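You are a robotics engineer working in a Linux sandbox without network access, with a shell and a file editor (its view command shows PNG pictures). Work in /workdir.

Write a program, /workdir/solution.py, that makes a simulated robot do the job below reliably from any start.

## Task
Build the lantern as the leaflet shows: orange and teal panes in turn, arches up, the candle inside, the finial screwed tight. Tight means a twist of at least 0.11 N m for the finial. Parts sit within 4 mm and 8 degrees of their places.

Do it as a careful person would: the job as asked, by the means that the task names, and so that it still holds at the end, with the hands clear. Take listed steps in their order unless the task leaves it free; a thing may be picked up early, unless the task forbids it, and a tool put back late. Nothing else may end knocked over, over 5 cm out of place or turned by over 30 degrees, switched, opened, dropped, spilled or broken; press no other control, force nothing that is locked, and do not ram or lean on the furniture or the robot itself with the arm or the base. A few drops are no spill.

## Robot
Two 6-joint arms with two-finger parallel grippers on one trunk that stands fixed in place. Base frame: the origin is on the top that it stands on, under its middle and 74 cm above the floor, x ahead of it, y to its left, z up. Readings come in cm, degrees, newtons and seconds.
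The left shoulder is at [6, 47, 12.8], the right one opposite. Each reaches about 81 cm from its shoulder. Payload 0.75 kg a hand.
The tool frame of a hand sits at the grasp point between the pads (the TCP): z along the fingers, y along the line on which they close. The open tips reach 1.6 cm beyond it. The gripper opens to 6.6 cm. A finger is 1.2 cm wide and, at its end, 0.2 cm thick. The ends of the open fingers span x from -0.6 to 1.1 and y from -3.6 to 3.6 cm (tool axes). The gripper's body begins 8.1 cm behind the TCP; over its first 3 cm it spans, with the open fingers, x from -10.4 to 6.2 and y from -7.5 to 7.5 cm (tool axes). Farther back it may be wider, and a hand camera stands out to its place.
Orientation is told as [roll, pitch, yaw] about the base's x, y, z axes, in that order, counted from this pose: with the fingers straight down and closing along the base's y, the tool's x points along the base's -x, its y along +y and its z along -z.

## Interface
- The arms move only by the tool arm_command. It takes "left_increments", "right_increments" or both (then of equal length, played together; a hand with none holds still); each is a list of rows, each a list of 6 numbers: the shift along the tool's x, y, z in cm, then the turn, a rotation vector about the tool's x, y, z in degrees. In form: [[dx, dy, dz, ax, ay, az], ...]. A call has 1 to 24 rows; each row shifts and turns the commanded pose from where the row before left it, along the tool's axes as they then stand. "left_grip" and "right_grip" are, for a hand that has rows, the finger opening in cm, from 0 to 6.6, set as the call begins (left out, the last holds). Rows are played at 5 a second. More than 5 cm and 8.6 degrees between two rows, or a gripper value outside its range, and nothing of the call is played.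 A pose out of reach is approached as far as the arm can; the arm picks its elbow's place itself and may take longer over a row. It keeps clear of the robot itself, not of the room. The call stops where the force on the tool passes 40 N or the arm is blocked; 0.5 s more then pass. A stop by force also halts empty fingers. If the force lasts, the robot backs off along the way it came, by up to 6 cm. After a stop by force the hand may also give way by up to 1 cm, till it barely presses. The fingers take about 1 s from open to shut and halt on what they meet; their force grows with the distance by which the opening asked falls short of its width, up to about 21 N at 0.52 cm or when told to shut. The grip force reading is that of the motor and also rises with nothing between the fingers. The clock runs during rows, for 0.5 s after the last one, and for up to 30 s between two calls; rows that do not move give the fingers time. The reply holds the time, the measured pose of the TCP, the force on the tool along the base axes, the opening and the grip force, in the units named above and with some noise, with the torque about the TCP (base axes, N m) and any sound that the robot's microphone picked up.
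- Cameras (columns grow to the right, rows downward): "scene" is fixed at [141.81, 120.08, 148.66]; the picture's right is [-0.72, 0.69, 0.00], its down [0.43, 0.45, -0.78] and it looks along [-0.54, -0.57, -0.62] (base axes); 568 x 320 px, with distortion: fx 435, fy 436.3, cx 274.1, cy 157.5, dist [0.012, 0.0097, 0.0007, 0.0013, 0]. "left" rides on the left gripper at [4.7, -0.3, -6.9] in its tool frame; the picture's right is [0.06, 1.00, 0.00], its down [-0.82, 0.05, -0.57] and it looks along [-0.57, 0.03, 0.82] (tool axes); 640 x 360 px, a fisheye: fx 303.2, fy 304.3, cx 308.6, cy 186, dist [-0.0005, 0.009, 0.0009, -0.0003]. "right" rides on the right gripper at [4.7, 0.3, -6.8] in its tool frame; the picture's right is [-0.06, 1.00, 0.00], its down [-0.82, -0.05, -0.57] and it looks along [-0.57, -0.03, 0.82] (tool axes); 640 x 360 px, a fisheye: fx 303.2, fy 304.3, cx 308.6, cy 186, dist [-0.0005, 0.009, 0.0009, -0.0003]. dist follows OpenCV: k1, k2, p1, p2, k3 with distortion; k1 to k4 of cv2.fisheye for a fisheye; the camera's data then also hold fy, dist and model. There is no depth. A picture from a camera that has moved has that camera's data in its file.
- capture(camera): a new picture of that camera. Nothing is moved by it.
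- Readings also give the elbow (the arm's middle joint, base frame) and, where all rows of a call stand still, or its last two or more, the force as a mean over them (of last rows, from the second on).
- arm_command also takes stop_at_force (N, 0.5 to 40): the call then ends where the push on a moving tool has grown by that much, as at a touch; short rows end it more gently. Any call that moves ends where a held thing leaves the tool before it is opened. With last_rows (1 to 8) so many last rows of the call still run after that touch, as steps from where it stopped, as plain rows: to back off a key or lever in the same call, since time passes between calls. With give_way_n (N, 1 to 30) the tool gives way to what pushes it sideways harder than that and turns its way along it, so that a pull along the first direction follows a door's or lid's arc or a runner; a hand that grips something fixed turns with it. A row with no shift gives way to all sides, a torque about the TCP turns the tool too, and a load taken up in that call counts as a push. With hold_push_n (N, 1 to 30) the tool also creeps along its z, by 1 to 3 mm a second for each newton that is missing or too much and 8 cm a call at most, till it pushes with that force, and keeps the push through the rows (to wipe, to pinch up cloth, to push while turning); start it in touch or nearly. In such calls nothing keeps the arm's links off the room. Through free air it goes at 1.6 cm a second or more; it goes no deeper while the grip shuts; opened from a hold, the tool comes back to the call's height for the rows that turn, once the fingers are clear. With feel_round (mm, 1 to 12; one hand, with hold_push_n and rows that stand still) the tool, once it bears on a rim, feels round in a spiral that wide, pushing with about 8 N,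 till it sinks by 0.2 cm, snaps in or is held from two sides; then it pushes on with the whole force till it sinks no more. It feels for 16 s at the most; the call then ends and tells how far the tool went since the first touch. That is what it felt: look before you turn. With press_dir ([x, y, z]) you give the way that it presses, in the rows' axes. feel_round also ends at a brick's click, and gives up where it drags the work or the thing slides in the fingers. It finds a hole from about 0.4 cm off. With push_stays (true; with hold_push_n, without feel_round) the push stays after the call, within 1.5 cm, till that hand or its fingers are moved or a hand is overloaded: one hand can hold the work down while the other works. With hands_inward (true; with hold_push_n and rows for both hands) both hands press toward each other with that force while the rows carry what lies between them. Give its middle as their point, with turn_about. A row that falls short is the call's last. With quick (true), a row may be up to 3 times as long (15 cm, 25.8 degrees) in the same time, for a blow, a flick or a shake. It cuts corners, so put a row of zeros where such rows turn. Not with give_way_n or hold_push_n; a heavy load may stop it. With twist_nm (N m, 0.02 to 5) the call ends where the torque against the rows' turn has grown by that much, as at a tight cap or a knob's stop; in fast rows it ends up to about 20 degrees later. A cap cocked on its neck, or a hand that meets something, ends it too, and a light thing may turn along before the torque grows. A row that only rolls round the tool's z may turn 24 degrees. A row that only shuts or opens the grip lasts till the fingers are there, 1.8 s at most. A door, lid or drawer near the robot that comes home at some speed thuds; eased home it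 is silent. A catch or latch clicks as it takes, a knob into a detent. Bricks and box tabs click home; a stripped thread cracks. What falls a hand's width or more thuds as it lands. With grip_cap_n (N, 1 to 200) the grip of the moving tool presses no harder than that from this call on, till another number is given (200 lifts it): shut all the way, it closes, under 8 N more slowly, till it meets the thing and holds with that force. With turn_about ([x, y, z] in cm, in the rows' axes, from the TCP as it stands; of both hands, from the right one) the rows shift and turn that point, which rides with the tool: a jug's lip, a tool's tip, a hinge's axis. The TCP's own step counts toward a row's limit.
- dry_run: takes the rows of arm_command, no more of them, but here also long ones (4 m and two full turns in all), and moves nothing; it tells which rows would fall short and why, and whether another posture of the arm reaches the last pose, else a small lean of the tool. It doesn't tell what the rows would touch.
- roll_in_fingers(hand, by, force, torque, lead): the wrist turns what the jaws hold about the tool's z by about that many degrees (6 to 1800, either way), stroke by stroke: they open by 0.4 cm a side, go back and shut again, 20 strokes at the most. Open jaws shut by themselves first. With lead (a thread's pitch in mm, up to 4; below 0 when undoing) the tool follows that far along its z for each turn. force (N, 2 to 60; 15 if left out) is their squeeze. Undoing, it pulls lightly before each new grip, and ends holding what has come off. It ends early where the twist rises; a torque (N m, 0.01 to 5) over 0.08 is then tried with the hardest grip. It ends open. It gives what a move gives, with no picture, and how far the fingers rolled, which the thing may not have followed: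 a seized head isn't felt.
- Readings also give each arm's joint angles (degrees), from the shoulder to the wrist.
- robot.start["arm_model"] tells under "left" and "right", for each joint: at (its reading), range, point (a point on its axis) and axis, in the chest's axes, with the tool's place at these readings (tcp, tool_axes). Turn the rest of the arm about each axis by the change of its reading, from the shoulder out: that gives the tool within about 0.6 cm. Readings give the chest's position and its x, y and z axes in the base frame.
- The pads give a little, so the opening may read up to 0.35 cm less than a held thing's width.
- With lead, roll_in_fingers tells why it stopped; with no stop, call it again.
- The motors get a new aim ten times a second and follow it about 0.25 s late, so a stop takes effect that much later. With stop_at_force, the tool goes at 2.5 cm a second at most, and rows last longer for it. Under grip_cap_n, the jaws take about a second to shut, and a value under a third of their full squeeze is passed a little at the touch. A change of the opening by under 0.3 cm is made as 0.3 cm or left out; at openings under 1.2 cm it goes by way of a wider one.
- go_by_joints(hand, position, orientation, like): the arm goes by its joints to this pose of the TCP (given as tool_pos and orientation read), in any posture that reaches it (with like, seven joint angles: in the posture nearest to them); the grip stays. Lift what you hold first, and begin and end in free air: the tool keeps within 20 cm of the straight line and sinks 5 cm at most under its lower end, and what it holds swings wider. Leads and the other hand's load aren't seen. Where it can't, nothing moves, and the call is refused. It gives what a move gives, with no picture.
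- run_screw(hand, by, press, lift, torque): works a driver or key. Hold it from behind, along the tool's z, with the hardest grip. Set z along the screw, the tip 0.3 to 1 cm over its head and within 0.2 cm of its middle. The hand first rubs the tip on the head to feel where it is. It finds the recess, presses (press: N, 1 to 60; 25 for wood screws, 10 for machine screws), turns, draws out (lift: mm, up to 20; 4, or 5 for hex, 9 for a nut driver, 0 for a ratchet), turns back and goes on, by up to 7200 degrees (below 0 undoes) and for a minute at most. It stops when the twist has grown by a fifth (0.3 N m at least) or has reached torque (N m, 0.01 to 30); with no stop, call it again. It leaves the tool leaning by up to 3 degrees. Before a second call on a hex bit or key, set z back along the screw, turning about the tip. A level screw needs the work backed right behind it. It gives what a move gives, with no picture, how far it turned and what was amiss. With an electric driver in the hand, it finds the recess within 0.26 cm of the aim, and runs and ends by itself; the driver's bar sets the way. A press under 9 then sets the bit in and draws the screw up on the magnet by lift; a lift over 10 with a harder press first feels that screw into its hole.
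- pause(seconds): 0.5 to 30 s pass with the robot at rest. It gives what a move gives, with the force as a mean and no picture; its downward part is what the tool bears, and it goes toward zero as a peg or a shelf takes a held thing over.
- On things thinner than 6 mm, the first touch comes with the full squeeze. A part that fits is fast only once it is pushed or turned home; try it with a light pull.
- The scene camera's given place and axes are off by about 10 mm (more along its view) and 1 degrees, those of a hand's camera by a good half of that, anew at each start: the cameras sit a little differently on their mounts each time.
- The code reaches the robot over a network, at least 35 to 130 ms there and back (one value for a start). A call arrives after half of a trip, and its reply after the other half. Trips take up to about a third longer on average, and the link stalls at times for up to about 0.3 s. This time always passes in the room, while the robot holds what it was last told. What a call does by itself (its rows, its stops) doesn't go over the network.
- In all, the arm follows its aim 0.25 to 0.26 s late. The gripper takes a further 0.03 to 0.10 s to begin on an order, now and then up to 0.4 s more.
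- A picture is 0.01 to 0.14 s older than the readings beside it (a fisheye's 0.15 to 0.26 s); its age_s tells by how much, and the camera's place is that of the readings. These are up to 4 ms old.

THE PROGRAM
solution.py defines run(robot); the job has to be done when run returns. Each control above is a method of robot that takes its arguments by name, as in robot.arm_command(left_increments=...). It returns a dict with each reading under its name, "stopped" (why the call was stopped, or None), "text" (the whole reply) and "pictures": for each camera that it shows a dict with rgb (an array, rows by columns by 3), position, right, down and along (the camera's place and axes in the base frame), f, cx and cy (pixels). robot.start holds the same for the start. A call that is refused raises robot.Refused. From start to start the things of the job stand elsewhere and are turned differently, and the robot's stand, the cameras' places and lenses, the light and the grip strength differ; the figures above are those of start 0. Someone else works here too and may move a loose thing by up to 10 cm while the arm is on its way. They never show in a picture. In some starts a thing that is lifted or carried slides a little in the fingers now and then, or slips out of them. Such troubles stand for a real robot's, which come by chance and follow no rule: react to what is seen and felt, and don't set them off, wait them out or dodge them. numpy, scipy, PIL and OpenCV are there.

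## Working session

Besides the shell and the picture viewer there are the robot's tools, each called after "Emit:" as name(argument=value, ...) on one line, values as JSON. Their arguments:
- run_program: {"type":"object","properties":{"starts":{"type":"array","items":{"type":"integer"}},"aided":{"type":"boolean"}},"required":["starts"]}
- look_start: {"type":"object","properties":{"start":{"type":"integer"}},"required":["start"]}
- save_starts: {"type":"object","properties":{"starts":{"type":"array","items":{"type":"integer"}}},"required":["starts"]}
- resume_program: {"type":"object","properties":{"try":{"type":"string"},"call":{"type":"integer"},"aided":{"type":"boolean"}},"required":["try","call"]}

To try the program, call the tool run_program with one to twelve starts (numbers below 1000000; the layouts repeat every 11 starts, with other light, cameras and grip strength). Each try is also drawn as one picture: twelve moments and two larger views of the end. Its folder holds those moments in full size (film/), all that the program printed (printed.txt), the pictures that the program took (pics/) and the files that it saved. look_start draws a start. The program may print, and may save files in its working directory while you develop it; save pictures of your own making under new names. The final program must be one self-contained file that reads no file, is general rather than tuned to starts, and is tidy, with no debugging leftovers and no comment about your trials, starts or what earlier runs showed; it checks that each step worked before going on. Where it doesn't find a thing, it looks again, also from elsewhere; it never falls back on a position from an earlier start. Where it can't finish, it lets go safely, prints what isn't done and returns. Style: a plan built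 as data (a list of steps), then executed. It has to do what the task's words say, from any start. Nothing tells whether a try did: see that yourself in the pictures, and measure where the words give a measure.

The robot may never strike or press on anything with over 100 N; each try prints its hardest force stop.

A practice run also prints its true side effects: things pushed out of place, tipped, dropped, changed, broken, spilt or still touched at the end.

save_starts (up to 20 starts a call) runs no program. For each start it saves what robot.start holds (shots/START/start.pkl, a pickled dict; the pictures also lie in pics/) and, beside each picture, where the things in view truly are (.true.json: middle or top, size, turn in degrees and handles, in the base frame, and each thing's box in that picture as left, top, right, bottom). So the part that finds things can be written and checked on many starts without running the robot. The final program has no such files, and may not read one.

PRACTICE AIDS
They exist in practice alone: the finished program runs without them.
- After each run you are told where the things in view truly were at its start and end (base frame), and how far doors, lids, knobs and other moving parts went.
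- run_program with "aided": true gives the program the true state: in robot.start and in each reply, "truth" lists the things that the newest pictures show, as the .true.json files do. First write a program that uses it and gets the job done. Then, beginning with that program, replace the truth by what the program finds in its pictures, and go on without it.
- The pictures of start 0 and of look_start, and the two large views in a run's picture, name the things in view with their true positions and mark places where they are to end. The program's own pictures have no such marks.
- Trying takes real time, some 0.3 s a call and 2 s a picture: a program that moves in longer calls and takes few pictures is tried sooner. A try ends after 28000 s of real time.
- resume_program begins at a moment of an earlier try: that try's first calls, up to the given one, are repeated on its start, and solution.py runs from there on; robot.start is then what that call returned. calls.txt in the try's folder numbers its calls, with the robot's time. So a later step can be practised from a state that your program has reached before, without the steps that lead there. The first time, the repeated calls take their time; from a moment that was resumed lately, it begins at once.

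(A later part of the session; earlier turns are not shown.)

```bash
cd /workdir && cat src/i_steps*
```

```text
# ----------------------------------------------------------------------------
# The steps of the leaflet
# ----------------------------------------------------------------------------

ROOF_SEAT = 12.6
FINIAL_SEATS = [upright(0, 0, ROOF_SEAT + COLLAR_TOP, yaw) for yaw in range(0, 360, 30)]
STROKE = 150                               # the last joint turns this far either way
TIGHT = 0.17                               # N m over the wrist's own friction


class Builder(Hands):
    def base_goal(self):
        """Where the base should stand for each arm to reach its seats; None if it stands well enough."""
        others = Obstacles([s for thing in self.things[1:] for s in thing.solids(without=thing.parts)])
        rim = outline(hexagon(9, 0.5), 2.0, 0.01)[:, :3]
        panes, posts = (self.arm_for(thing).shoulder * [1, 1, 0] for thing in (self.rack, self.block))
        now, moves, turns = self.base.pose, grid(span(6, 0.5), span(12, 0.5), [0.0]), span(24, 3)
        centres, costs = now[:3, 3] * [1, 1, 0] + moves, []
        towards = np.degrees(np.arctan2(*(panes - centres).T[1::-1]))
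        for angle in turns:
            yaw = yaw_of(now) + angle
            aslant = np.radians(30 - np.abs(wrap(yaw - towards, 60)))    # the farthest pane; a slant lets the hand lean
            farthest = np.linalg.norm(panes - centres, axis=1) + 5.6 * (np.cos(aslant) - np.sin(aslant))
            gaps = others.gaps((centres[:, None] + apply(turn(2, yaw), rim)).reshape(-1, 3)).reshape(len(moves), -1).min(1)
            costs.append(2 * np.maximum(farthest - 49.7, 0) ** 2 + 9 * np.maximum(17 - centres[:, 0], 0) ** 2
                         + 2 * np.maximum(np.linalg.norm(posts - centres, axis=1) - 49.7, 0) ** 2
                         + 25 * np.maximum(1.4 - gaps, 0) ** 2 + 0.03 * np.sum(moves ** 2, 1) + 0.4 * np.sqrt(abs(angle)))
        i, j = np.unravel_index(np.argmin(costs), np.shape(costs))
        stay = costs[len(turns) // 2][len(moves) // 2]
        note("  goal", moves[j], turns[i], round(costs[i][j], 1), round(stay, 1))
        return shift(*moves[j]) @ now @ turn(2, turns[i]) if stay > costs[i][j] + 1.5 else None

    def base_handle(self, arm, goal):
        """A grasp on the base, its width, and the move that it makes: the ring slides it, a socket swings it round."""
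        now = self.base.pose
        angle = yaw_of(inverse(now) @ goal)
        ring = hand_pose(0, 0, 1.3, 60 * arm.sign - yaw_of(now)), 4.74, inverse(now) @ goal @ turn(2, -angle)
        points, obstacles, ways = hand_points(4.2), Obstacles(self.solids(self.base)), [(100, *ring)]
        for k, yaw in grid(np.arange(6), [-90, 90]) if abs(angle) >= 8 else ():
            grasp, pivot = turn(2, 60 * k) @ hand_pose(SOCKET_RADIUS, 0, 1.3, yaw), turn(2, 60 * k) @ shift(-4.9)
            move = pivot @ turn(2, angle) @ inverse(pivot)
            cost = sum(awkwardness(arm, T @ grasp, (0, 7), points, obstacles) for T in (now, now @ move))
            ways.append((cost + 3 * np.linalg.norm((now @ move - goal)[:2, 3]), grasp, 2.16, move))
        return min(ways, key=lambda way: way[0])[1:]

    def over_base(self, arm, grasp, opening):
        """Bring the open hand down over a grasp on the base, by sight; tells whether the base is right under it."""
        self.go(arm, shift(z=7) @ self.base.pose @ grasp, still=1, grip=opening)
        if not self.right_there(self.look(arm), self.base):
            return False
        arm.move(shift(z=3) @ self.base.pose @ grasp, pace=1.5, still=1)
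        return self.right_there(self.look(arm), self.base)

    def set_base(self):
        """Slide the base to where both arms reach it."""
        for attempt in range(8):
            goal = self.base_goal()
            if goal is None:
                return
            arm = self.arm_for(self.base)
            grasp, width, move = self.base_handle(arm, goal)
            if not self.over_base(arm, grasp, width + 1.5):
                continue
            if arm.lower(self.base.pose @ grasp, 0.25, 2) and abs(arm.grip(0) - width) < 0.4:
                grasp = inverse(self.base.pose) @ arm.pose
                target = self.base.pose @ move @ grasp
                for _ in range(3):
                    arm.move(target, pace=1.0)
                    if np.linalg.norm((target - arm.pose)[:2, 3]) < 0.4:
                        break
                self.base.pose = level(arm.pose @ inverse(grasp))
                note("  slid", _, to_vector(inverse(target) @ arm.pose))
            arm.relax()
            arm.grip(width + 1.5)
            arm.move(shift(z=7) @ arm.pose, still=1)
            if not self.sight(self.look(arm), self.base, yaw=12):
                self.seek(self.base)

    def add_candle(self):
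        self.set_base()
        self.add(self.candle, None, CANDLE_KIND, "candle", [upright(0, 0, 0.8, yaw) for yaw in range(0, 360, 30)])

    def add_post(self):
        """The next post goes into the free socket farthest from the arm, so that none is in the way later."""
        shoulder = self.arm_for(self.block).shoulder
        socket = max((k for k in range(6) if ("post", k) not in self.base.parts),
                     key=lambda k: np.linalg.norm((self.base.pose @ SOCKETS[k])[:3, 3] - shoulder))
        key = max(self.block.parts, key=lambda k: np.linalg.norm(self.block.pose_of(k)[:3, 3] - shoulder), default=None)
        self.add(self.block, key, POST_KIND, ("post", socket), [SOCKETS[socket] @ turn(2, 120 * k) for k in range(3)])

    def add_pane(self, colour):
        """Orange panes go into the even slots, teal ones into the odd."""
        slot = next(k for k in range(colour == "teal", 6, 2) if ("pane", k) not in self.base.parts)
        key = min((k for k in self.rack.parts if self.colours[k] == colour),
                  key=lambda k: abs(self.rack.pose_of(k)[1, 3]), default=None)
        self.add(self.rack, key, PANE_KIND, ("pane", slot), [SLOTS[slot], SLOTS[slot] @ turn(2, 180)])

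    def add_roof(self):
        """The roof hides the lantern from the hand that holds it, so the empty hand looks first."""
        seats = [upright(0, 0, ROOF_SEAT, 60 * k) for k in range(6)]
        for attempt in range(3):
            arm = self.arm_for(self.roof)
            grasp, seat = self.choose_grasp(arm, self.roof, None, ROOF_KIND, seats)
            self.go(arm, self.base.pose @ seat @ shift(z=ROOF_KIND.depth + HOVER + 0.3) @ grasp, still=1, grip=ROOF_KIND.opening)
            if self.sight(self.look(arm), self.base):
                break
            self.seek(self.base)
        self.add(self.roof, None, ROOF_KIND, "roof", seats)
        self.tallest = ROOF_SEAT + ROOF_KIND.height

    def bring_finial_near(self):
        """Where the hand can only take the finial aslant, set it down where it can take it from straight above."""
        arm = self.arm_for(self.finial)
        if self.best_grasp(arm, self.finial, None, FINIAL_KIND, FINIAL_SEATS, [0])[0] is not None:
            return
        spots = grid(np.arange(2, 31), -arm.sign * np.arange(12, 42), [1.0])
        spots = spots[np.hypot(*(spots - arm.shoulder)[:, :2].T) > 27]
        room = np.minimum(Obstacles(self.solids(self.finial)).gaps(spots), 6)
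        spot = spots[np.argmax(room + 0.4 * np.minimum(np.linalg.norm(spots - self.base.pose[:3, 3], axis=1), 23))]
        places = [inverse(self.base.pose) @ upright(*spot[:2], 0, yaw) for yaw in range(0, 360, 30)]
        arm, place = self.fetch(self.finial, None, FINIAL_KIND, places)
        self.go(arm, self.carrying(arm, place, 2))
        self.sink(arm, place, 0.7)
        arm.move(self.carrying(arm, place, -0.1), pace=0.3, learn=0, stop_at_force=8)
        self.finial.pose = level(arm.pose @ arm.load.held)
        self.let_go(arm, FINIAL_KIND)

    def wound_back(self, arm, height, held):
        """The pose of the hand over the stud with its last joint at the start of a stroke."""
        poses = [self.base.pose @ FINIAL_SEATS[0] @ upright(0, 0, height, yaw) @ inverse(held) for yaw in range(0, 360, 4)]
        angles = [np.inf if q is None else arm.sign * q[5] for q in map(arm.joints_for, poses)]
        return poses[np.argmin(np.abs(np.array(angles) + STROKE))]

    def set_on_stud(self, arm, seat):
        for count, nudge in enumerate(NUDGES):
            self.line_up(arm, seat, nudge, count == 0)
            self.sink(arm, seat @ shift(*nudge), 0.5)
            self.see_load(arm)
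            miss = self.offset(arm, seat)
            note("  on stud", miss)
            if np.hypot(*miss[:2]) < 0.15 and miss[2] < 0.85 and np.hypot(*miss[3:5]) < 3.5:
                return
            arm.move(self.hovering(arm, seat), pace=1.2, still=1)
        raise Trouble("the finial does not go onto its stud")

    def add_finial(self):
        self.bring_finial_near()
        arm, _ = self.fetch(self.finial, None, FINIAL_KIND, FINIAL_SEATS, [0])
        load, seat = arm.load, inverse(self.base.pose) @ self.wound_back(arm, 0, arm.load.held) @ arm.load.held
        self.set_on_stud(arm, seat)
        arm.load, self.tallest = None, seat[2, 3] + FINIAL_KIND.height + 0.6
        tight = self.screw(arm)
        self.let_go(arm, FINIAL_KIND)
        if not (self.check(arm, FINIAL_KIND, seat) and tight):
            raise Dropped(load)
        self.base.parts["finial"] = FINIAL, seat
        self.park(arm)

    def stroke(self, arm, idle):
        """One clockwise stroke, in small steps while the twist is up. Tells whether the finial got tight."""
        while arm.angle < STROKE - 1:
            free = arm.spin(min(arm.angle + 75, STROKE), 3.5, twist_nm=0.07)
            if free and (len(idle) < 4 or arm.twist < np.median(idle) + 0.065):
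                idle.append(arm.twist)
                continue
            note("  rises", np.round(np.median(idle or [0]), 2), arm.q[5].round(1), arm.twist, "S" * bool(arm.reply["stopped"]))
            twists = [0.0] * 5
            while arm.angle < STROKE + 15 and (len(twists) < 14 or np.mean(twists[-6:]) > 0.045):
                arm.spin(arm.angle + 0.8)
                twists.append(arm.twist - np.median(idle or [0.06]))
                note("   ", arm.q[5].round(1), arm.twist)
                if np.mean(twists[-6:]) > TIGHT or twists[-1] > TIGHT + 0.12:
                    return True
        return False

    def screw(self, arm):
        """Turn the finial stroke by stroke. Tells whether it got tight."""
        idle, held = [], inverse(FINIAL_KIND.grasp(0, 0))
        for stroke in range(16):
            if self.stroke(arm, idle):
                note("  tight", stroke, arm.angle.round())
                return True
            arm.relax()
            arm.grip(3.8)
            arm.spin(-STROKE)
            arm.settle(self.wound_back(arm, max(0.5 - 0.06 * stroke, 0.15), held), across=0.1, along=0.2, tries=4)
            if abs(arm.grip(0) - FINIAL_KIND.width) > 0.25:
                break
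            note("  stroke", stroke, arm.width)
        return False

    def see_roof(self, view, seat):
        """How far a side view shows the roof from its seat, and how much to trust that in each direction."""
        if self.anchor(view, [], yaw=6).share < 0.5:
            self.seek(self.base)
            raise Trouble("the lantern is not where it was")
        offsets = changes((0.6, 0.15), (0.6, 0.15), (0.3, 0.15), yaw=(24, 2))
        fit = search_pose([view], self.roof.shape(), seat, offsets, [0.4, 0.4, 0.3, 1, 1, 6], keep=3)
        note("  roof", round(fit.share, 2), fit.count, to_vector(inverse(seat) @ fit.pose))
        vdebug([view], self.roof.shape(), seat, fit, [])
        if fit.share < 0.35:
            raise Trouble("the roof is not seen on the posts")
        along = unit(apply(inverse(seat), view.eye) * [1, 1, 0])
        return to_vector(inverse(seat) @ fit.pose)[[0, 1, 5]], np.eye(3) - 0.9 * np.outer(along, along)

    def roof_error(self):
        """Look from both sides at the roof against the rest of the lantern. Gives its pose in the frame of its seat."""
        seat, sightings = self.base.pose @ shift(z=ROOF_SEAT), []
        for arm in self.arms:
            best = polar(0.94, -55 * arm.sign, 0.34)
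            self.face(arm, seat[:3, 3], lambda eye: 2 - np.linalg.norm(unit(eye - seat[:3, 3]) - best))
            sightings.append(self.see_roof(self.look(arm), seat))
        x, y, yaw = np.linalg.solve(sum(trust for _, trust in sightings), sum(trust @ miss for miss, trust in sightings))
        note("  error", np.array([x, y, yaw]), (seat[:3, :3] @ [x, y, 0])[:2])
        self.roof.pose = seat @ upright(x, y, 0, yaw)
        return upright(x, y, 0, yaw)

    def shift_roof(self, move):
        """Take the roof by its collar and move it on the posts."""
        arm = self.arm_for(self.base)
        grasp = ROOF_KIND.grasp(60 * arm.sign - yaw_of(self.roof.pose), 0)
        self.go(arm, arm.raised(self.roof.pose @ grasp, self.tallest + 1.5), still=1, grip=ROOF_KIND.opening)
        fit = search_pose([self.look(arm)], self.roof.shape(), self.roof.pose, changes((1, 0.15), (1, 0.15), yaw=(8, 2)),
                          [0.5, 0.5, 0.3, 0.7, 0.7, 5])
        note("  top", round(fit.share, 2), fit.count, to_vector(inverse(self.roof.pose) @ fit.pose))
        if fit.share > FOUND:
            if arm.lower(fit.pose @ grasp, 0.07, 4) and abs(arm.grip(0) - ROOF_KIND.width) < 0.2:
                arm.settle(shift(z=0.1) @ fit.pose @ move @ grasp, across=0.06, along=0.3, tries=4)
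                note("  shifted", to_vector(inverse(fit.pose @ move @ grasp) @ arm.pose))
            self.let_go(arm, ROOF_KIND)
        self.park(arm)

    def straighten_roof(self):
        """Tightening may turn or shift the roof on the posts; set it back."""
        if "roof" in self.base.parts:
            self.roof.pose, self.roof.parts = self.base.pose_of("roof"), {"finial": (FINIAL, shift(z=COLLAR_TOP))}
            del self.base.parts["roof"], self.base.parts["finial"]
        for tries_left in (3, 2, 1, 0):
            error = self.roof_error()
            if np.hypot(*error[:2, 3]) < 0.2 + 0.1 * (not tries_left) and abs(yaw_of(error)) < 3 + 3 * (not tries_left):
                return
            self.shift_roof(inverse(error))
        raise Trouble("the roof does not sit straight")

    def clear_hands(self):
        for arm in self.arms:
            self.park(arm)

    def empty_hands(self):
        for arm in self.arms:
            if arm.load:
                self.put_back(arm)
            elif arm.reply[arm.side + "_grip_force"] > 10:
                arm.relax()
                arm.grip(min(arm.width + 1.2, 6.6))

    def perform(self, step, arguments):
        """Do a step; if it fails, get its part back onto the table and try again."""
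        for tries_left in (3, 2, 1, 0):
            try:
                return step(self, *arguments)
            except Trouble as trouble:
                note("  TROUBLE", trouble)
                if not tries_left or isinstance(trouble, Blocked):
                    raise
                self.empty_hands()
                if isinstance(trouble, Dropped):
                    self.track_down(trouble.load)

    def give_up(self):
        """Let go safely, and take the hands away."""
        for action in (self.empty_hands, self.clear_hands):
            with suppress(Trouble, self.robot.Refused):
                action()


PLAN = [("look round", Builder.survey, ()),
        ("set the base", Builder.set_base, ()),
        ("the candle", Builder.add_candle, ()),
        *[("post %d" % n, Builder.add_post, ()) for n in range(1, 7)],
        *[("%s pane %d" % (colour, n), Builder.add_pane, (colour,)) for colour in ("orange", "teal") for n in (1, 2, 3)],
        ("the roof", Builder.add_roof, ()),
        ("the finial", Builder.add_finial, ()),
        ("straighten the roof", Builder.straighten_roof, ()),
        ("clear the hands", Builder.clear_hands, ())]


def run(robot):
    builder = Builder(robot)
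    for done, (_, step, arguments) in enumerate(PLAN):
        try:
            builder.perform(step, arguments)
        except (Trouble, robot.Refused) as trouble:
            builder.give_up()
            print("Stopped: %s. Not done: %s." % (trouble, ", ".join(name for name, _, _ in PLAN[done:])))
            return
    print("The lantern is built.")
```

```bash
cd /workdir && cat src/h_builder.py | sed -n 1,290p
```

```text
# ----------------------------------------------------------------------------
# The kinds of parts: how each is held and how deep it goes in
# ----------------------------------------------------------------------------

ANY_YAW = range(0, 360, 15)
ANY_PITCH = (0, 5, -5, 10, -10, 15, -15, 20, -20, 25, 30)
ASLANT = (40, 50)


@dataclass
class Kind:
    name: str
    shape: Shape
    height: float
    width: float                           # as the fingers read it
    depth: float                           # how deep it is put into its seat
    grip_height: float
    opening: float
    foot: float = 0.0                      # half the width of its foot
    tips: tuple = (0.0, 0.0)               # how far the fingertips go beside and beyond the grip height
    drop: float = 0.0                      # how high over its seat it is let go
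    slide: float = 0.0                     # the allowance for its sliding down in the fingers
    yaws: tuple = ANY_YAW
    pitches: tuple = ANY_PITCH

    @property
    def hover(self):
        """This far above the grasp the fingers are clear."""
        return self.height - self.grip_height + 1.5

    def grasp(self, yaw, pitch):
        """The pose of the fingertips in the part's frame."""
        beside, beyond = self.tips
        return hand_pose(0, 0, self.grip_height + beyond, yaw, pitch) @ shift(beside, 0, beyond)


CANDLE_KIND = Kind("candle", CANDLE, 7.8, 3.62, 1.47, 2.8, 5.6, foot=1.9, slide=2.5)
POST_KIND = Kind("post", POST, POST_HEIGHT, 1.67, 1.7, 8.8, 3.2, slide=2.5)
PANE_KIND = Kind("pane", PANE, PANE_HEIGHT, 0.18, 11.0, 7.2, 1.4, foot=2.8, tips=(0, 2.6), yaws=(0, 180), pitches=ANY_PITCH[:-1])
ROOF_KIND = Kind("roof", ROOF, 8.1, 2.9, 1.0, 5.9, 5.0, foot=6.5, pitches=ANY_PITCH[:6])
FINIAL_KIND = Kind("finial", FINIAL, 3.8, 2.55, 0.8, 0.35, 4.6, tips=(FINGERTIP[0, 3], 0))

# A post or pane that has fallen over: how it is held then, and the ways it may lie
FALLEN = {"post": (replace(POST_KIND, grip_height=8.5, tips=(0, 0.6), pitches=ASLANT),
                   [shift(z=0.88) @ turn(1, 90) @ upright(0, 0, -POST_HEIGHT / 2, roll) for roll in (0, 30, 60, 90)]),
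          "pane": (replace(PANE_KIND, width=5.55, opening=6.6, grip_height=9.7, tips=(0, 0), depth=8.8, drop=2.2,
                           yaws=(90, 270), pitches=ASLANT),
                   [shift(z=0.135) @ turn(0, 90) @ shift(z=-PANE_HEIGHT / 2)])}


class Load:
    """A part in a hand: its kind, its pose in the hand, and where it was taken from."""

    def __init__(self, kind, held, thing, key, origin):
        self.kind, self.held, self.thing, self.key, self.origin = kind, held, thing, key, origin

    def returned(self):
        self.thing.restore(self.key, self.kind.shape, self.origin)


# ----------------------------------------------------------------------------
# The workbench: what stands where, and looking for it
# ----------------------------------------------------------------------------

POST_TOP = SOCKETS[0][2, 3] + POST_HEIGHT
LOOKOUTS = [[(10, 26, 90), (14, 24, 135), (18, 21, 180), (30, 24, 180), (30, 6, 180)],   # x, out to the side, yaw
            [(22, 24, 90), (8, 20, 150), (25, 28, 50), (20, 20, 0), (24, 10, 120)]]
AROUND_BASE = [(140, 4, 17), (140, 2, 10), (70, 5, 17), (70, 2, 10), (0, 2, 10), (0, 4, 17)]   # yaw, set back, height
FOUND = 0.55                               # the share of its edges that shows a thing is there
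SEEN = 0.45                                # the same where it is known to be near


class Bench:
    def __init__(self, robot):
        self.robot = robot
        self.arms = [Arm(robot, "left"), Arm(robot, "right")]
        self.base = Thing("base", BASE, 60)
        self.block = Thing("post block", BLOCK, 360, enumerate((POST, seat) for seat in BLOCK_SEATS))
        self.rack = Thing("pane rack", RACK, 180, enumerate((PANE, seat) for seat in RACK_SEATS))
        self.roof = Thing("roof", ROOF, 60)
        self.finial = Thing("finial", FINIAL, 0)
        self.candle = Thing("candle", CANDLE, 0)
        self.loose = [self.rack, self.block, self.roof, self.finial, self.candle]
        self.fallen = Thing("fallen part", Shape(), 360)
        self.things = [self.base, *self.loose, self.fallen, Thing("mast", MAST, 0, pose=np.eye(4))]
        self.colours = {}                  # of the panes in the rack
        self.tallest = POST_TOP

    def look(self, arm):
        return View(self.robot.capture(camera=arm.side)["pictures"][arm.side], arm)

    def solids(self, but=None, key=None, grow=0.0):
        """The solids of everything on the table, but for one thing or one of its parts."""
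        return [s for thing in self.things if thing is not but or key is not None
                for s in thing.solids(grow, without=[key] * (thing is but))]

    def other(self, arm):
        return self.arms[arm is self.arms[0]]

    def make_way(self, arm):
        other = self.other(arm)
        if np.linalg.norm((other.pose - self.rest(other))[:3, 3]) > 3:
            self.park(other)

    def clearance(self, arm):
        """The height at which a hand, with what it holds, passes over everything."""
        return self.tallest + 2 + (arm.load.kind.grip_height + arm.load.kind.slide if arm.load else 0)

    def go(self, arm, T, **options):
        """Take the hand, with what it holds, over everything to a pose."""
        self.make_way(arm)
        arm.travel(T, self.clearance(arm), **options)

    @staticmethod
    def rest(arm):
        return hand_pose(27, -30 * arm.sign, 26, -10 * arm.sign)

    def park(self, arm):
        arm.travel(self.rest(arm), self.clearance(arm))

    def arm_for(self, thing):
        return self.arms[int(thing.pose[1, 3] < 0)]

    def look_round(self, arm, lookouts):
        views = []
        for x, y, yaw in lookouts:
            self.go(arm, hand_pose(x, -arm.sign * y, 27, arm.sign * yaw, 15), still=1)
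            views.append(self.look(arm))
        return views

    def locate(self, thing, views):
        """Search some views for a thing; tells whether it was found."""
        results = []
        for arm in self.arms:
            own = [view for view in views if view.arm is arm]
            sides = sorted((-46 * arm.sign, (14 if thing is self.base else 3) * arm.sign))
            if own:
                results.append(find(thing, own, (-8, sides[0]), (40, sides[1]), self.solids(thing)))
        share, fits = max(results, key=lambda result: result[0])
        if share > FOUND:
            thing.pose = level(max((fit for _, fit in fits), key=lambda fit: fit.count).pose)
        note("  locate", thing.name, round(share, 2), None if thing.pose is None else thing.pose[:2, 3])
        return share > FOUND

    def seek(self, thing, rounds=LOOKOUTS):
        """Look for a thing from more and more places till it is found."""
        arms = self.arms if thing.pose is None or thing.pose[1, 3] > 0 else self.arms[::-1]
        for lookouts in rounds:
            for arm in arms:
                if not (arm.load and arm.load.kind is ROOF_KIND) and self.locate(thing, self.look_round(arm, lookouts)):
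                    return
        raise Trouble("the %s is not to be seen" % thing.name)

    def sight(self, view, thing, blockers=(), yaw=4):
        """Set a thing's pose by a near view; tells whether it is still about where it was."""
        blockers = self.solids(thing, grow=0.1) + list(blockers)
        sigma = [1, 1, 0.5, 0.7, 0.7, 3 if thing.symmetry else 0]
        shape = thing.shape()
        fit = fit_pose([view], shape, thing.pose, sigma, blockers, prior=level(thing.pose))
        if fit.share < 0.75 or np.linalg.norm(fit.pose[:3, 3] - thing.pose[:3, 3]) > 0.15:
            offsets = changes((1.8, 0.15), (1.8, 0.15), (0.6, 0.3), yaw=(yaw * bool(thing.symmetry), 2))
            wide = search_pose([view], shape, level(thing.pose), offsets, sigma, blockers)
            fit = max(fit, wide, key=Fit.merit)
        note("  sight", thing.name, round(fit.share, 2), fit.count, to_vector(inverse(thing.pose) @ fit.pose))
        found = fit.count > 25 and fit.share > (SEEN if fit.count > 150 else FOUND)
        if found:
            thing.pose = fit.pose
        return found

    def right_there(self, view, thing):
        """Tell whether a near view shows a thing just where the hand is going; if it is gone, look for it."""
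        expected = thing.pose
        if not self.sight(view, thing):
            self.seek(thing)
            return False
        return np.linalg.norm((thing.pose - expected)[:2, 3]) < 0.7

    def circle_base(self, arm, sightings):
        """Look at the base from all round, for the calibration."""
        for yaw, back, height in AROUND_BASE:
            for attempt in range(3):
                x, y, _ = self.base.pose[:3, 3] - polar(back, yaw * arm.sign)
                self.go(arm, hand_pose(x, y, height, yaw * arm.sign), still=1)
                view = self.look(arm)
                fit = search_pose([view], BASE, self.base.pose, changes((2.5, 0.25), (2.5, 0.25), (1, 0.5), yaw=(4, 2)),
                                  [2, 2, 2, 4, 4, 4], blur=2.5)
                if fit.share > FOUND:
                    sightings[-1].append((view, fit))
                    break
                self.seek(self.base)
                sightings.append([])

    def survey(self):
        """Calibrate both arms and find everything."""
        views, sightings = [], [[]]
        for arm in sorted(self.arms, key=lambda a: -abs(a.pose[1, 3])):
            self.park(arm)
        for arm in self.arms:
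            own = self.look_round(arm, LOOKOUTS[0])
            calibrate_eye(arm, own)
            if not self.locate(self.base, own[-1:]):
                self.seek(self.base)
            self.circle_base(arm, sightings)
            views += own
        self.base.pose = calibrate_joints(sightings)
        for view in views:
            view.locate()
        for arm in self.arms:
            arm.room = room_beside(arm, [view for view in views if view.arm is arm])
        note("  room", [arm.room for arm in self.arms])
        for thing in [thing for thing in self.loose if not self.locate(thing, views)]:
            self.seek(thing, LOOKOUTS[::-1])
        self.sort_panes([view for view in views if view.arm is self.arm_for(self.rack)])

    def sort_panes(self, views):
        """Tell the three orange panes from the three teal ones."""
        seen = tints(views, self.rack)
        if len(seen) < 5:
            seen.update(tints(self.look_round(self.arm_for(self.rack), LOOKOUTS[1]), self.rack))
        if len(seen) < 5:
            raise Trouble("the colours of the panes are not to be seen")
        middle = (min(seen.values()) + max(seen.values())) / 2
        order = sorted(self.rack.parts, key=lambda key: seen.get(key, middle))
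        self.colours = dict(zip(order, ["orange"] * 3 + ["teal"] * 3))


# ----------------------------------------------------------------------------
# Taking parts and putting them in
# ----------------------------------------------------------------------------

HOVER = 0.8                                # a part is brought at least this high over the mouth of its seat
PADS = shift(z=-0.8)                       # where a part swings in the fingers
SLIDES = changes(x=(0.45, 0.15), z=(2.2, 0.1), pitch=(12, 1)) - [0, 0, 1, 0, 0, 0]
VIEWPOINTS = grid(np.arange(15, 140, 10), [26, 30, 34, 38], [20, 30, 40])   # bearing, distance, elevation
NUDGES = [(0, 0), (0, 0), *polar(0.12, np.arange(0, 360, 120))[:, :2], *polar(0.2, np.arange(60, 360, 120))[:, :2]]


class Hands(Bench):
    def grasps(self, arm, thing, key, kind, seats, pitches):
        """The ways to hold a part both where it is and on one of the seats, the least awkward first."""
        part = thing.pose_of(key)
        points, obstacles = hand_points(kind.opening), Obstacles(self.solids(thing, key))
        near = [other.top() for other in self.things[:-1] if other.pose is not None and other is not self.base
                and np.linalg.norm(other.pose[:2, 3] - part[:2, 3]) < 22]
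        rise = np.array([0, 0.5, 1]) * max(max(near, default=0) + 1 - part[2, 3], kind.hover)
        queue = sorted(((pitch / 8) ** 2, "take", yaw, pitch, 0) for pitch in pitches for yaw in kind.yaws
                       if from_above(part @ kind.grasp(yaw, pitch)))
        while queue and queue[0][0] < np.inf:
            cost, stage, yaw, pitch, k = heapq.heappop(queue)
            grasp = kind.grasp(yaw, pitch)
            if stage == "take":
                heapq.heappush(queue, (cost + awkwardness(arm, part @ grasp, rise, points, obstacles), "put", yaw, pitch, 0))
            elif stage == "put":
                costs = [awkwardness(arm, self.base.pose @ seat @ grasp, (0, kind.depth + HOVER), points, obstacles)
                         for seat in seats]
                heapq.heappush(queue, (cost + min(costs), "done", yaw, pitch, np.argmin(costs)))
            else:
                note("  grasp", round(cost, 1), pitch, yaw)
                yield grasp, seats[k]

    def best_grasp(self, arm, thing, key, kind, seats, pitches):
        """The best grasp, with its seat, that the robot's own body leaves room for."""
        self.make_way(arm)
        for grasp, seat in self.grasps(arm, thing, key, kind, seats, pitches):
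            if arm.gets_to(shift(z=-0.4) @ thing.pose_of(key) @ grasp, self.tallest + 2):
                return grasp, seat
        return None, None

    def choose_grasp(self, arm, thing, key, kind, seats, pitches=None):
        """A grasp and its seat; the arm leans out further only for a pane that cannot be had otherwise."""
        room = arm.room
        for arm.room in np.arange(room, (MOST_ROOM if thing is self.rack else room) + 0.1, 1.5):
            grasp, seat = self.best_grasp(arm, thing, key, kind, seats, pitches or kind.pitches)
            if grasp is not None:
                return grasp, seat
        arm.room = room
        raise Trouble("there is no way to reach the %s" % kind.name)

    def see_part(self, view, thing, key, kind):
        """The pose of a part that stands in a holder."""
        if key is None:
            return thing.pose
        offsets = changes(yaw=(60 * (kind.shape is POST), 6))
        blockers = self.solids(thing, key, 0.05)
        sigma = [0.03, 0.1, 0.02, 1, 0.1, 2] if kind.shape is PANE else [0.1, 0.1, 0.05, 1, 1, 4]
        fit = search_pose([view], kind.shape, thing.pose_of(key), offsets, sigma, blockers)
        note("  part", round(fit.share, 2), fit.count, to_vector(inverse(thing.pose_of(key)) @ fit.pose))
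        return fit.pose

    def fetch(self, thing, key, kind, seats, pitches=None):
```

```bash
cd /workdir && cat src/h_builder.py | sed -n 290,540p
```

```text
    def fetch(self, thing, key, kind, seats, pitches=None):
        """Take a part. Gives the arm that holds it and the seat that suits the grasp."""
        for attempt in range(7):
            arm = self.arm_for(thing)
            grasp, seat = self.choose_grasp(arm, thing, key, kind, seats, pitches)
            above = shift(z=kind.hover)
            self.go(arm, above @ thing.pose_of(key) @ grasp, still=1, grip=kind.opening)
            view = self.look(arm)
            if not self.right_there(view, thing):
                continue
            part = self.see_part(view, thing, key, kind)
            twist = yaw_of(inverse(thing.pose_of(key)) @ part)
            if abs(twist) > 12:
                thing.parts[key] = kind.shape, thing.parts[key][1] @ turn(2, twist)
                continue
            if np.linalg.norm((above @ part @ grasp - arm.pose)[:2, 3]) > 0.3:
                arm.settle(above @ part @ grasp, across=0.15, along=0.6, tries=2)
            if arm.lower(part @ grasp, 0.1) and abs(arm.grip(0) - kind.width) < 0.4:
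                note("  width", arm.width, to_vector(inverse(part @ grasp) @ arm.pose))
                slack = to_vector(grasp @ inverse(arm.pose) @ part)
                held = inverse(grasp) @ from_vector(slack * ([1, 0, 1, 0, 1, 0] if kind.shape is PANE else 1))
                arm.load = Load(kind, held, thing, key, part)
                thing.remove(key)
                return arm, seat
            note("  MISSED", arm.width, to_vector(inverse(part @ grasp) @ arm.pose))
            self.let_go(arm, kind)
        raise Trouble("the %s could not be taken" % kind.name)

    def let_go(self, arm, kind):
        """Open the fingers and rise clear of the part."""
        arm.load = None
        arm.relax()
        arm.grip(kind.opening)
        arm.move(arm.raised(arm.pose, arm.pose[2, 3] + kind.hover), still=1)

    def put_back(self, arm):
        """Return the part in the hand to where it was taken from."""
        load = arm.load
        T = load.origin @ inverse(load.held)
        self.go(arm, shift(z=3) @ T)
        arm.settle(shift(z=2.1) @ T, load.held[:3, 3], tries=5)
        arm.move(T, pace=0.6, still=1)
        self.let_go(arm, load.kind)
        load.returned()

    def face(self, arm, target, worth, avoid=()):
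        """Send an empty hand to the free place of most worth from which its camera sees a target from the side."""
        points, obstacles, ways = hand_points(6.6), Obstacles([*self.solids(), *STANDS, *avoid]), []
        for bearing, distance, elevation in VIEWPOINTS * [-arm.sign, 1, 1]:
            eye = target + distance * polar(np.cos(np.radians(elevation)), bearing, np.sin(np.radians(elevation)))
            T = hand_pose(0, 0, 0, bearing + 180, elevation - 55)
            T = shift(*eye - (T @ arm.eye)[:3, 3]) @ T
            if awkwardness(arm, T, (0,), points, obstacles) < 2.5:
                ways.append((worth(eye) / distance, T))
        for _, T in sorted(ways, key=lambda way: -way[0]):
            if arm.gets_to(T, self.clearance(arm)):
                arm.travel(T, self.clearance(arm), still=1, grip=6.6)
                arm.watching = None
                note("  watch", round(_ * 100, 2), T[:3, 3].round(), len(ways))
                return
        raise Trouble("there is no side view of the lantern")

    def watch(self, arm, seat):
        """Send the other hand to where it has a good side view of the part over its seat."""
        load, hand = arm.load, self.hovering(arm, seat)
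        way = arm.route(hand, self.clearance(arm)) + arm.route(self.rest(arm), self.tallest + 2, self.carrying(arm, seat, 0))
        blockers = self.solids() + moved_solids(hand, finger_shape(arm.width).solids)
        part = apply(hand @ load.held, load.kind.shape.lines[::5, :3])
        target = apply(self.base.pose, [*seat[:2, 3] / 2, np.clip(seat[2, 3] + load.kind.depth, 8, 17)])
        self.face(self.other(arm), target,
                  lambda eye: (1 - hidden(part, eye, blockers).mean()) * min(abs(unit(eye - target) @ hand[:3, 1]), 0.7),
                  [moved_solids(arm.pose_at(q), [HAND_HULL], 2.5)[0] for q in way])

    def anchor(self, view, blockers, guess=None, yaw=0):
        """Place a view so that it shows the lantern where the bench has it. Gives the lantern as it was seen."""
        shape, blockers = self.base.shape(), self.solids(self.base, grow=0.1) + blockers
        sigma, offsets = [1, 1, 0.5, 0.5, 0.5, 2], changes((1.2, 0.15), (1.2, 0.15), (0.6, 0.15), yaw=(yaw, 3))
        fit = fit_pose([view], shape, self.base.pose if guess is None else guess, sigma, blockers, prior=self.base.pose)
        if guess is None or fit.share < 0.6:
            fit = max(fit, search_pose([view], shape, self.base.pose, offsets, sigma, blockers, keep=1), key=Fit.merit)
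        note("  anchor", round(fit.share, 2), fit.count, to_vector(inverse(self.base.pose) @ fit.pose))
        view.locate(self.base.pose @ inverse(fit.pose))
        return fit

    def both_views(self, arm, kind, part):
        """A picture by the working hand, which sets the lantern's pose, and one by the watching hand.

        Gives none if the lantern is not where it was. A part at the given pose hides some of it.
        """
        other, own, blockers = self.other(arm), self.look(arm), moved_solids(part, kind.shape.solids, 0.2)
        seen = kind is ROOF_KIND or self.sight(own, self.base, blockers)
        side, before = self.look(other), other.watching
        fit = self.anchor(side, blockers + moved_solids(np.eye(4), own.fingers, 0.1), before)
        other.watching = fit.pose
        unmoved = before is not None and np.linalg.norm((fit.pose - before)[:2, 3]) < 0.2
        return [own, side] if (seen or unmoved) and fit.share > SEEN else []

    def see_load(self, arm):
        """Measure the lantern and the part in the hand, which may have slid or swung between the pads.

        Gives the share of the part's edges that were found.
        """
        load = arm.load
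        views = self.both_views(arm, load.kind, arm.pose @ load.held)
        if not views:
            return 0.0
        pivot = PADS @ turn(1, np.degrees(np.arctan2(load.held[0, 2], load.held[2, 2])))
        shape, T = Shape().add(load.kind.shape, inverse(pivot) @ load.held), arm.pose @ pivot
        blockers, sigma = self.solids() + views[0].fingers, [0.3, 0.05, 0.3, 0.5, 2, 1 if load.kind.shape is PANE else 3]
        near = fit_pose(views, shape, T, sigma, blockers)
        fit = max(near, search_pose(views, shape, T, SLIDES, sigma, blockers), key=lambda f: f.merit() * (1.06 if f is near else 1))
        note("  held", round(fit.share, 2), fit.count, to_vector(inverse(T) @ fit.pose), "near %.2f" % near.share)
        vdebug(views, shape, T, fit, blockers)
        if fit.share > SEEN:
            load.held = inverse(arm.pose) @ fit.pose @ inverse(pivot) @ load.held
        return fit.share

    def offset(self, arm, seat):
        """How far the part in the hand is from its seat."""
        return to_vector(inverse(self.base.pose @ seat) @ arm.pose @ arm.load.held)

    def carrying(self, arm, seat, height):
        """The pose of the hand that has its part this high over a seat."""
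        return self.base.pose @ seat @ shift(z=height) @ inverse(arm.load.held)

    def hovering(self, arm, seat, higher=0.0):
        T = self.carrying(arm, seat, arm.load.kind.depth + HOVER)
        return arm.raised(T, T[2, 3] + 0.6 + higher)

    def line_up(self, arm, seat, nudge, first):
        """Bring the part just over the mouth of its seat, by sight."""
        load, depth = arm.load, arm.load.kind.depth
        for attempt in range(3):
            if first or attempt:
                self.watch(arm, seat)
                arm.travel(self.hovering(arm, seat, load.kind.slide), self.clearance(arm), still=1)
                if load.kind.slide and self.see_load(arm) > SEEN:
                    arm.move(self.hovering(arm, seat), pace=1.2, still=1)
            if self.see_load(arm) > SEEN:
                break
            self.seek(self.base)
            if not self.base.parts:
                raise Trouble("the base has to be set anew")
        else:
            raise Trouble("the lantern or the %s is not to be seen" % load.kind.name)
        note("  hover", self.offset(arm, seat))
        arm.settle(self.carrying(arm, seat @ shift(*nudge), depth + 0.35), load.held[:3, 3], 0.055, 0.25, 5)
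        note("  settled", self.offset(arm, seat))

    def sink(self, arm, seat, height):
        """Lower the part gently towards a height over its seat; tells whether it got about there."""
        for extra in (0.0, 0.45):
            arm.move(self.carrying(arm, seat, height - extra), pace=0.5 + 0.2 * abs(self.offset(arm, seat)[2] - height), learn=0)
            note("  sink", round(height, 2), self.offset(arm, seat), arm.reply["stopped"] or "")
            if self.offset(arm, seat)[2] < height + 0.25:
                return True
        return False

    def height_left(self, arm, seat):
        """Look from the side at how high over its seat the highest point of the part's foot is."""
        if self.see_load(arm) < SEEN - 0.1:
            return np.inf
        miss = self.offset(arm, seat)
        note("  left", miss)
        return miss[2] + arm.load.kind.foot * np.radians(np.hypot(*miss[3:5]))

    def insert(self, arm, seat):
        """Put the part in the hand into its seat: try the mouth lightly, and go on only if it enters."""
        depth = arm.load.kind.depth
        for count, nudge in enumerate(NUDGES):
            self.line_up(arm, seat, nudge, count == 0)
            aim = seat @ shift(*nudge)
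            if self.sink(arm, aim, depth - 0.6) and self.height_left(arm, seat) < depth - 0.2:
                all(self.sink(arm, aim, height) for height in np.linspace(depth - 0.6, 0, int(depth / 3) + 2)[1:])
                if self.height_left(arm, seat) < 0.45 + 0.1 * depth:
                    return
            arm.move(self.hovering(arm, seat), pace=1.2, still=1)
        raise Trouble("the %s does not go into its place" % arm.load.kind.name)

    def sits(self, views, kind, seat):
        """Tell whether these views show a part on a seat."""
        T, blockers = self.base.pose @ seat, self.solids(grow=0.03) + views[0].fingers
        fit = search_pose(views, kind.shape, T, changes(z=(1.5, 0.1)), [0.1, 0.1, 0.3, 1, 1, 3], blockers)
        miss = to_vector(inverse(T) @ fit.pose)
        note("  check", round(fit.share, 2), fit.count, miss)
        vdebug(views, kind.shape, T, fit, blockers)
        return fit.share > 0.5 and fit.count > 35 and np.abs(miss[:3]).max() < 0.4

    def side_view(self, arm, shape, T, bearing):
        """A picture from about that bearing which shows much of a shape at the pose T, and the lantern."""
        target = (apply(T, shape.lines[:, :3].mean(0)) + apply(self.base.pose, [0, 0, 8])) / 2
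        wanted, blockers = polar(0.94, -bearing * arm.sign, 0.34), self.solids()

        def worth(eye):
            shown = ~hidden(apply(T, shape.edges(apply(inverse(T), eye))[:, :3]), eye, blockers)
            return shown.sum() * (2 - np.linalg.norm(unit(eye - target) - wanted)) ** 2

        self.make_way(arm)
        self.face(arm, target, worth, moved_solids(T, shape.solids))
        return self.look(arm)

    def check(self, arm, kind, seat):
        """Tell whether a part that was let go sits on its seat; in doubt, look from more places."""
        part = self.base.pose @ seat
        views = self.both_views(arm, kind, part)
        if views and self.sits(views, kind, seat):
            return True
        for bearing, arm in product((40, 110), self.arms):
            view = self.side_view(arm, kind.shape, part, bearing)
            if self.anchor(view, moved_solids(part, kind.shape.solids, 0.2)).share > SEEN and self.sits([view], kind, seat):
                return True
        return False

    def add(self, thing, key, kind, name, seats):
        """Take a part, put it on one of the seats of the lantern and check it."""
        if self.fallen.parts:
            thing, key, kind = self.fallen, 0, FALLEN[kind.name][0]
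        arm, release = self.fetch(thing, key, kind, [seat @ shift(z=kind.drop) for seat in seats])
        load, seat = arm.load, release @ shift(z=-kind.drop)
        with suppress(Dropped):
            self.insert(arm, release)
        self.let_go(arm, kind)
        if not self.check(arm, kind, seat):
            raise Dropped(load)
        self.base.parts[name] = kind.shape, seat
        self.park(arm)

    def shown_by(self, views, load):
        """Tell whether some views show a dropped part: in its holder, or standing or lying on the table."""
        shape = load.kind.shape
        if load.key is None:
            return self.locate(load.thing, views)
        if load.thing is not self.fallen and confirm(views, shape, load.origin, 120, self.solids(grow=0.05), 0.5)[0] > 0.65:
            load.returned()
            return True
        for way in FALLEN[load.kind.name][1]:
            self.fallen.pose, self.fallen.parts = None, {0: (shape, way)}
            if self.locate(self.fallen, views):
                return True
        self.fallen.parts = {}
        return False

    def track_down(self, load):
        for lookouts in LOOKOUTS:
            for arm in self.arms if load.origin[1, 3] > 0 else self.arms[::-1]:
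                if self.shown_by(self.look_round(arm, lookouts), load):
                    return
        raise Trouble("the %s is not seen in its place, nor where it can be taken from" % load.kind.name)
```

```bash
cd /workdir && cat dev/build.sh && cat tmp/short.py && cat src/a_dev.py && cat dev/ed.py && cat src/_head.txt && cat src/b_arm.py
```

```text
#!/bin/bash
cd /workdir; cat src/a_geom.py src/a_dev.py src/[b-y]_*.py dev/log.py dev/main.py $1 > solution.py; python -c "import ast;ast.parse(open('solution.py').read())"
PLAN = PLAN[:3]
note_why = []
NOTES = []
def note(*words): NOTES.append(' '.join(str(w) for w in words))
def vnote(*words): pass
def vdebug(*a): pass
def tilt_of(T): return np.degrees(np.arccos(np.clip(T[2, 2], -1, 1)))
def sub(path, old, new):
    path = '/workdir/src/' + path; s = open(path).read(); assert s.count(old) == 1, (path, old, s.count(old)); open(path, 'w').write(s.replace(old, new))
def between(path, first, last, new):
    """replace from first up to (not including) last"""
    path = '/workdir/src/' + path; s = open(path).read(); i = s.index(first); j = s.index(last, i + 1) if last else len(s); open(path, 'w').write(s[:i] + new + s[j:])
"""Build the lantern: candle, posts, orange and teal panes in turn, roof, and the finial screwed tight.

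Everything is found by fitting the parts' shapes to the edges in the hand cameras' pictures. While one
hand puts a part in, the other watches from the side. The steps are listed in PLAN at the end.
"""
# ----------------------------------------------------------------------------
# The arms
# ----------------------------------------------------------------------------

UPPER_ARM, FOREARM, WRIST, REACH = (5.96, 30.0), 30.0, 19.97, 59.8
FINGERTIP = shift(0.25, 0.0, 1.6)          # the middle of the fingertips in the tool frame
JOINT_PLAY = np.array([0.12, 0.6, 0.4, 0.2, 0.25, 0.15])   # lag of each joint behind its aim
JOINT_LOW = np.array([-170, -100, 14, -170, -100, -171])
JOINT_HIGH = np.array([170, 68, 174, 170, 123, 171])
BEARING = 20.0                             # N; more than the joints' friction shows in free air
LEAST_ROOM, MOST_ROOM = 10.0, 23.0         # for the upper arm to lean out sideways


class Arm:
    """One arm. Poses are those of the fingertips, corrected by the calibration."""

    def __init__(self, robot, side):
        self.robot, self.side = robot, side
        self.sign = 1 if side == "right" else -1
        chest = np.array(robot.start["chest position"])
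        self.shoulder = chest + robot.start["arm_model"][side]["point"][1]
        self.room = LEAST_ROOM
        self.load = None                   # the part in the hand
        self.watching = None               # while it watches the other hand: the lantern's pose as it sees it
        self.errors = np.zeros(15)         # joint offsets, sag, turn of the camera's mount
        self.take(robot.start)
        self.aim = self.q.copy()
        picture = robot.start["pictures"][side]
        eye = shift(*picture["position"])
        eye[:3, :3] = Rotation.from_matrix(np.c_[picture["right"], picture["down"], picture["along"]]).as_matrix()
        self.eye = inverse(self.pose) @ eye   # the camera, seen from the fingertips

    def forward(self, q):
        s = self.sign
        return (shift(*self.shoulder) @ turn(2, s * q[0]) @ turn(1, q[1])
                @ shift(UPPER_ARM[0], 0, UPPER_ARM[1]) @ turn(1, q[2]) @ shift(z=FOREARM)
                @ turn(2, s * q[3]) @ turn(1, q[4]) @ turn(2, s * q[5]) @ shift(z=WRIST))

    def backward(self, T):
        """Joint angles for a tool pose as the motors read it; None if out of reach."""
        w = T[:3, 3] - WRIST * T[:3, 2] - self.shoulder
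        a, b, d = np.hypot(*UPPER_ARM), FOREARM, np.linalg.norm(w)
        if not 8 < d < a + b:
            return None
        bend = np.degrees(np.arctan2(*UPPER_ARM))
        waist = np.degrees(np.arctan2(w[1], w[0]))
        elbow = np.degrees(np.arccos((d * d - a * a - b * b) / (2 * a * b))) + bend
        lift = np.degrees(np.arctan2(np.hypot(w[0], w[1]), w[2])
                          - np.arccos((d * d + a * a - b * b) / (2 * a * d))) - bend
        M = (turn(2, waist) @ turn(1, lift + elbow))[:3, :3].T @ T[:3, :3]
        roll, pitch, spin = np.degrees([np.arctan2(M[1, 2], M[0, 2]), np.arccos(np.clip(M[2, 2], -1, 1)),
                                        np.arctan2(M[2, 1], -M[2, 0])])
        s = self.sign
        return np.array([s * waist, lift, elbow, s * roll, pitch, s * spin])

    def true_joints(self, q, errors):
        upper, fore, hand = np.sin(np.radians([q[1] + 11, q[1] + q[2], q[1] + q[2] + q[4]]))
        sag = errors[6:9] * [(upper + fore) / 2, fore, hand]
        return q + errors[:6] + [0, sag[0], sag[1], 0, sag[2], 0]

    def pose_at(self, q, errors=None):
        e = self.errors if errors is None else errors
        return self.forward(self.true_joints(q, e)) @ FINGERTIP @ from_vector(e[9:])

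    def joints_for(self, T):
        """Joint readings that put the fingertips at T; None if out of reach."""
        true = self.backward(T @ inverse(FINGERTIP @ from_vector(self.errors[9:])))
        if true is None:
            return None
        q = true
        for _ in range(2):
            q = q + true - self.true_joints(q, self.errors)
        return q if np.all(q > JOINT_LOW) and np.all(q < JOINT_HIGH) and self.lean(q) < self.room else None

    @staticmethod
    def lean(q):
        """How far the top of the upper arm stands out sideways behind the shoulder."""
        waist, lift = np.radians(q[:2])
        return -UPPER_ARM[1] * np.sin(lift) * np.sin(waist) + 3.5 * abs(np.cos(waist))

    @property
    def pose(self):
        return self.pose_at(self.q)

    def take(self, reply):
        """Take in the readings of a reply."""
        T = shift(*reply[self.side + "_tool_pos"])
        T[:3, :3] = Rotation.from_euler("xyz", reply[self.side + "_orientation"], degrees=True).as_matrix()
        told = np.delete(reply[self.side + "_joint angles"], 2)
        finer = self.backward(T @ DOWN)
        self.q = told if finer is None else told + np.clip(wrap(finer - told), -0.06, 0.06)
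        self.width = reply[self.side + "_gripper_width"]
        self.reply = reply

    def row(self, start, end):
        return to_vector(inverse(self.forward(start)) @ self.forward(end)).tolist()

    def play(self, aims, grip=None, **options):
        """Send joint aims as rows, cut to the length that a row may have."""
        rows, last = [], self.aim
        for aim in aims:
            step = self.row(last, aim)
            n = int(max(np.linalg.norm(step[:3]) / 4.5, np.linalg.norm(step[3:]) / 7.8)) + 1
            for q in np.linspace(last, aim, n + 1)[1:]:
                rows.append((self.row(last, q), q))
                last = q
        if grip is not None:
            options[self.side + "_grip"] = float(grip)
        for k in range(0, len(rows), 24):
            part = rows[k:k + 24]
            self.take(self.robot.arm_command(**{self.side + "_increments": [r for r, _ in part]}, **options))
            self.aim = part[-1][1]
            stopped = self.reply["stopped"] or np.abs(self.aim - self.q).max() > 12
            if stopped:
                self.aim = self.q.copy()
            if self.load and self.width < self.load.kind.width / 3:
                load, self.load = self.load, None
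                raise Dropped(load)
            if stopped:
                return False
        return True

    def need(self, T):
        q = self.joints_for(T)
        if q is None:
            raise Trouble("a place is out of the %s arm's reach" % self.side)
        return q

    def follow(self, path, learn=0.0, still=0, **options):
        """Follow a path of joint angles, leading each joint by its lag.

        With learn, that share of the error at the end corrects the aim (in free air only).
        """
        aims, last, lead = [], self.q, np.zeros(6)
        for q in path:
            lead = np.clip(lead + q - last, -JOINT_PLAY, JOINT_PLAY)
            aims.append(q + lead)
            last = q
        done = self.play(aims + aims[-1:] * still, **options)
        if done and learn:
            miss = last - self.q
            small = np.clip(miss, -JOINT_PLAY - 0.3, JOINT_PLAY + 0.3)
            self.aim = self.aim - learn * small - 0.9 * (miss - small)
        return done

    def line(self, T, start=None, pace=3.0, height=None):
        """Joint angles along the straight line to T; with a height, along an arc as near that height as can be."""
        A = self.pose if start is None else start
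        first, last = self.q if start is None else self.need(A), self.need(T)
        way = T[:3, 3] - A[:3, 3]
        widening = 0.2 * np.linalg.norm(way)   # of the gap to the mast, where an end of the way is close to it

        def joints_at(share):
            between = first + share * (last - first)
            P, point = self.pose_at(between), A[:3, 3] + share * way
            if height is None:
                P[:3, 3] = point
            else:
                gaps = mast_gap(A) + share * widening, mast_gap(T) + (1 - share) * widening
                P = self.raised(clear_of_mast(P, min(MAST_GAP, *gaps)), max(height, point[2]))
            q = self.joints_for(P)
            return between if q is None else q

        def up_to(a, qa, b, qb):
            if b - a < 0.02 or np.linalg.norm((self.forward(qa) - self.forward(qb))[:3, 3]) < 1.7 * pace:
                return [qb]
            middle = joints_at((a + b) / 2)
            return up_to(a, qa, (a + b) / 2, middle) + up_to((a + b) / 2, middle, b, qb)

        n = int(max(np.linalg.norm(way) / pace, np.abs(last - first)[[0, 3, 4, 5]].max() / (2.2 * pace))) + 1
        shares = (1 - np.cos(np.linspace(0, np.pi, n + 1 + (n > 1)))) / 2
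        joints = [first, *map(joints_at, shares[1:-1]), last]
        return [q for stretch in zip(shares, joints, shares[1:], joints[1:]) for q in up_to(*stretch)]

    def raised(self, T, height):
        """The pose T at that height, or as high as the arm gets there."""
        wrist = apply(T, [0, 0, -WRIST - FINGERTIP[2, 3]]) - self.shoulder
        top = min(height - T[2, 3], np.sqrt(max(REACH ** 2 - wrist[0] ** 2 - wrist[1] ** 2, 0)) - wrist[2])
        for rise in np.arange(top, min(top, 0) - 0.1, -0.5):
            if self.joints_for(shift(z=rise) @ T) is not None:
                return shift(z=rise) @ T
        return T

    def move(self, T, pace=3.0, learn=0.3, **options):
        return self.follow(self.line(T, pace=pace), learn, **options)

    def ascent(self, T, height):
        """The poses from T up to a height; at the end of its reach the arm has to draw in to get there."""
        top = max(T, self.raised(T, height), key=lambda P: P[2, 3])
        inward = (self.shoulder - top[:3, 3]) * [1, 1, 0]
        if top[2, 3] > height - 0.5 or np.linalg.norm(inward) < 40:
            return [T, top]
        inner = self.raised(clear_of_mast(shift(*7 * unit(inward)) @ top), height)
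        return [T, top] + [inner] * (self.joints_for(inner) is not None)

    def route(self, T, height, start=None):
        """Straight up to a height, across, and straight down to T."""
        out, back = self.ascent(self.pose if start is None else start, height), self.ascent(T, height)[::-1]
        if len(out) == len(back) == 3 and np.linalg.norm((T - out[0])[:3, 3]) < 7:
            out, back = out[:2], back[1:]
        stops, path = out + back, []
        for A, B in zip(stops, stops[1:]):
            if np.abs(B - A).max() > 0.05 or B is stops[-1]:
                vertical = np.abs(B - A)[:2].max() < 0.01
                path += self.line(B, A if path else start, height=None if vertical else height)
        return path

    def travel(self, T, height, **options):
        if not self.follow(self.route(T, height), 0.3, **options):
            raise Blocked("the %s arm was stopped on its way" % self.side)

    def gets_to(self, T, height):
        """Ask the robot whether its own body is in the way of a pose."""
        route = self.route(T, height)
        aims = [self.aim] + route[::-(len(route) // 20 + 1)][::-1]
        rows = [self.row(a, b) for a, b in zip(aims, aims[1:])]
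        short = re.search(r"short: row([^(]*)", self.robot.dry_run(**{self.side + "_increments": rows})["text"])
        return not short or str(len(rows)) not in re.findall(r"\d+", short.group(1))

    def settle(self, T, point=(0, 0, 0), across=0.06, along=0.2, tries=8):
        """Move till a point that rides with the hand is where pose T has it; tells whether nothing was met."""
        for _ in range(tries):
            free = self.move(T) and self.reply[self.side + "_wrist_force"][2] < BEARING
            miss = apply(self.pose, point) - apply(T, point)
            if not free or np.hypot(*miss[:2]) < across and abs(miss[2]) < along:
                break
        return free

    def lower(self, T, across, tries=3):
        """Lower the open hand to a grasp; tells whether it got there without meeting anything."""
        return (self.move(shift(z=0.6) @ T, pace=1.5, stop_at_force=BEARING)
                and self.settle(T, across=across, tries=tries))

    def spin(self, angle, pace=7.5, **options):
        """Turn the last joint alone to an angle."""
        goal = self.sign * angle
        steps = np.linspace(self.aim[5], goal, int(abs(goal - self.aim[5]) / pace) + 2)[1:]
        return self.play([np.r_[self.aim[:5], a] for a in steps], **options)

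    @property
    def angle(self):
        """The aim of the last joint, counted clockwise as seen from the wrist."""
        return self.sign * self.aim[5]

    @property
    def twist(self):
        """The torque that opposes a clockwise turn of a hand that points down."""
        return self.reply[self.side + "_torque"][2]

    def relax(self):
        """Stop pushing: aim at where the arm stands."""
        self.play([self.q])

    def grip(self, width, **options):
        self.play([self.aim], grip=width, **options)
        return self.width
```

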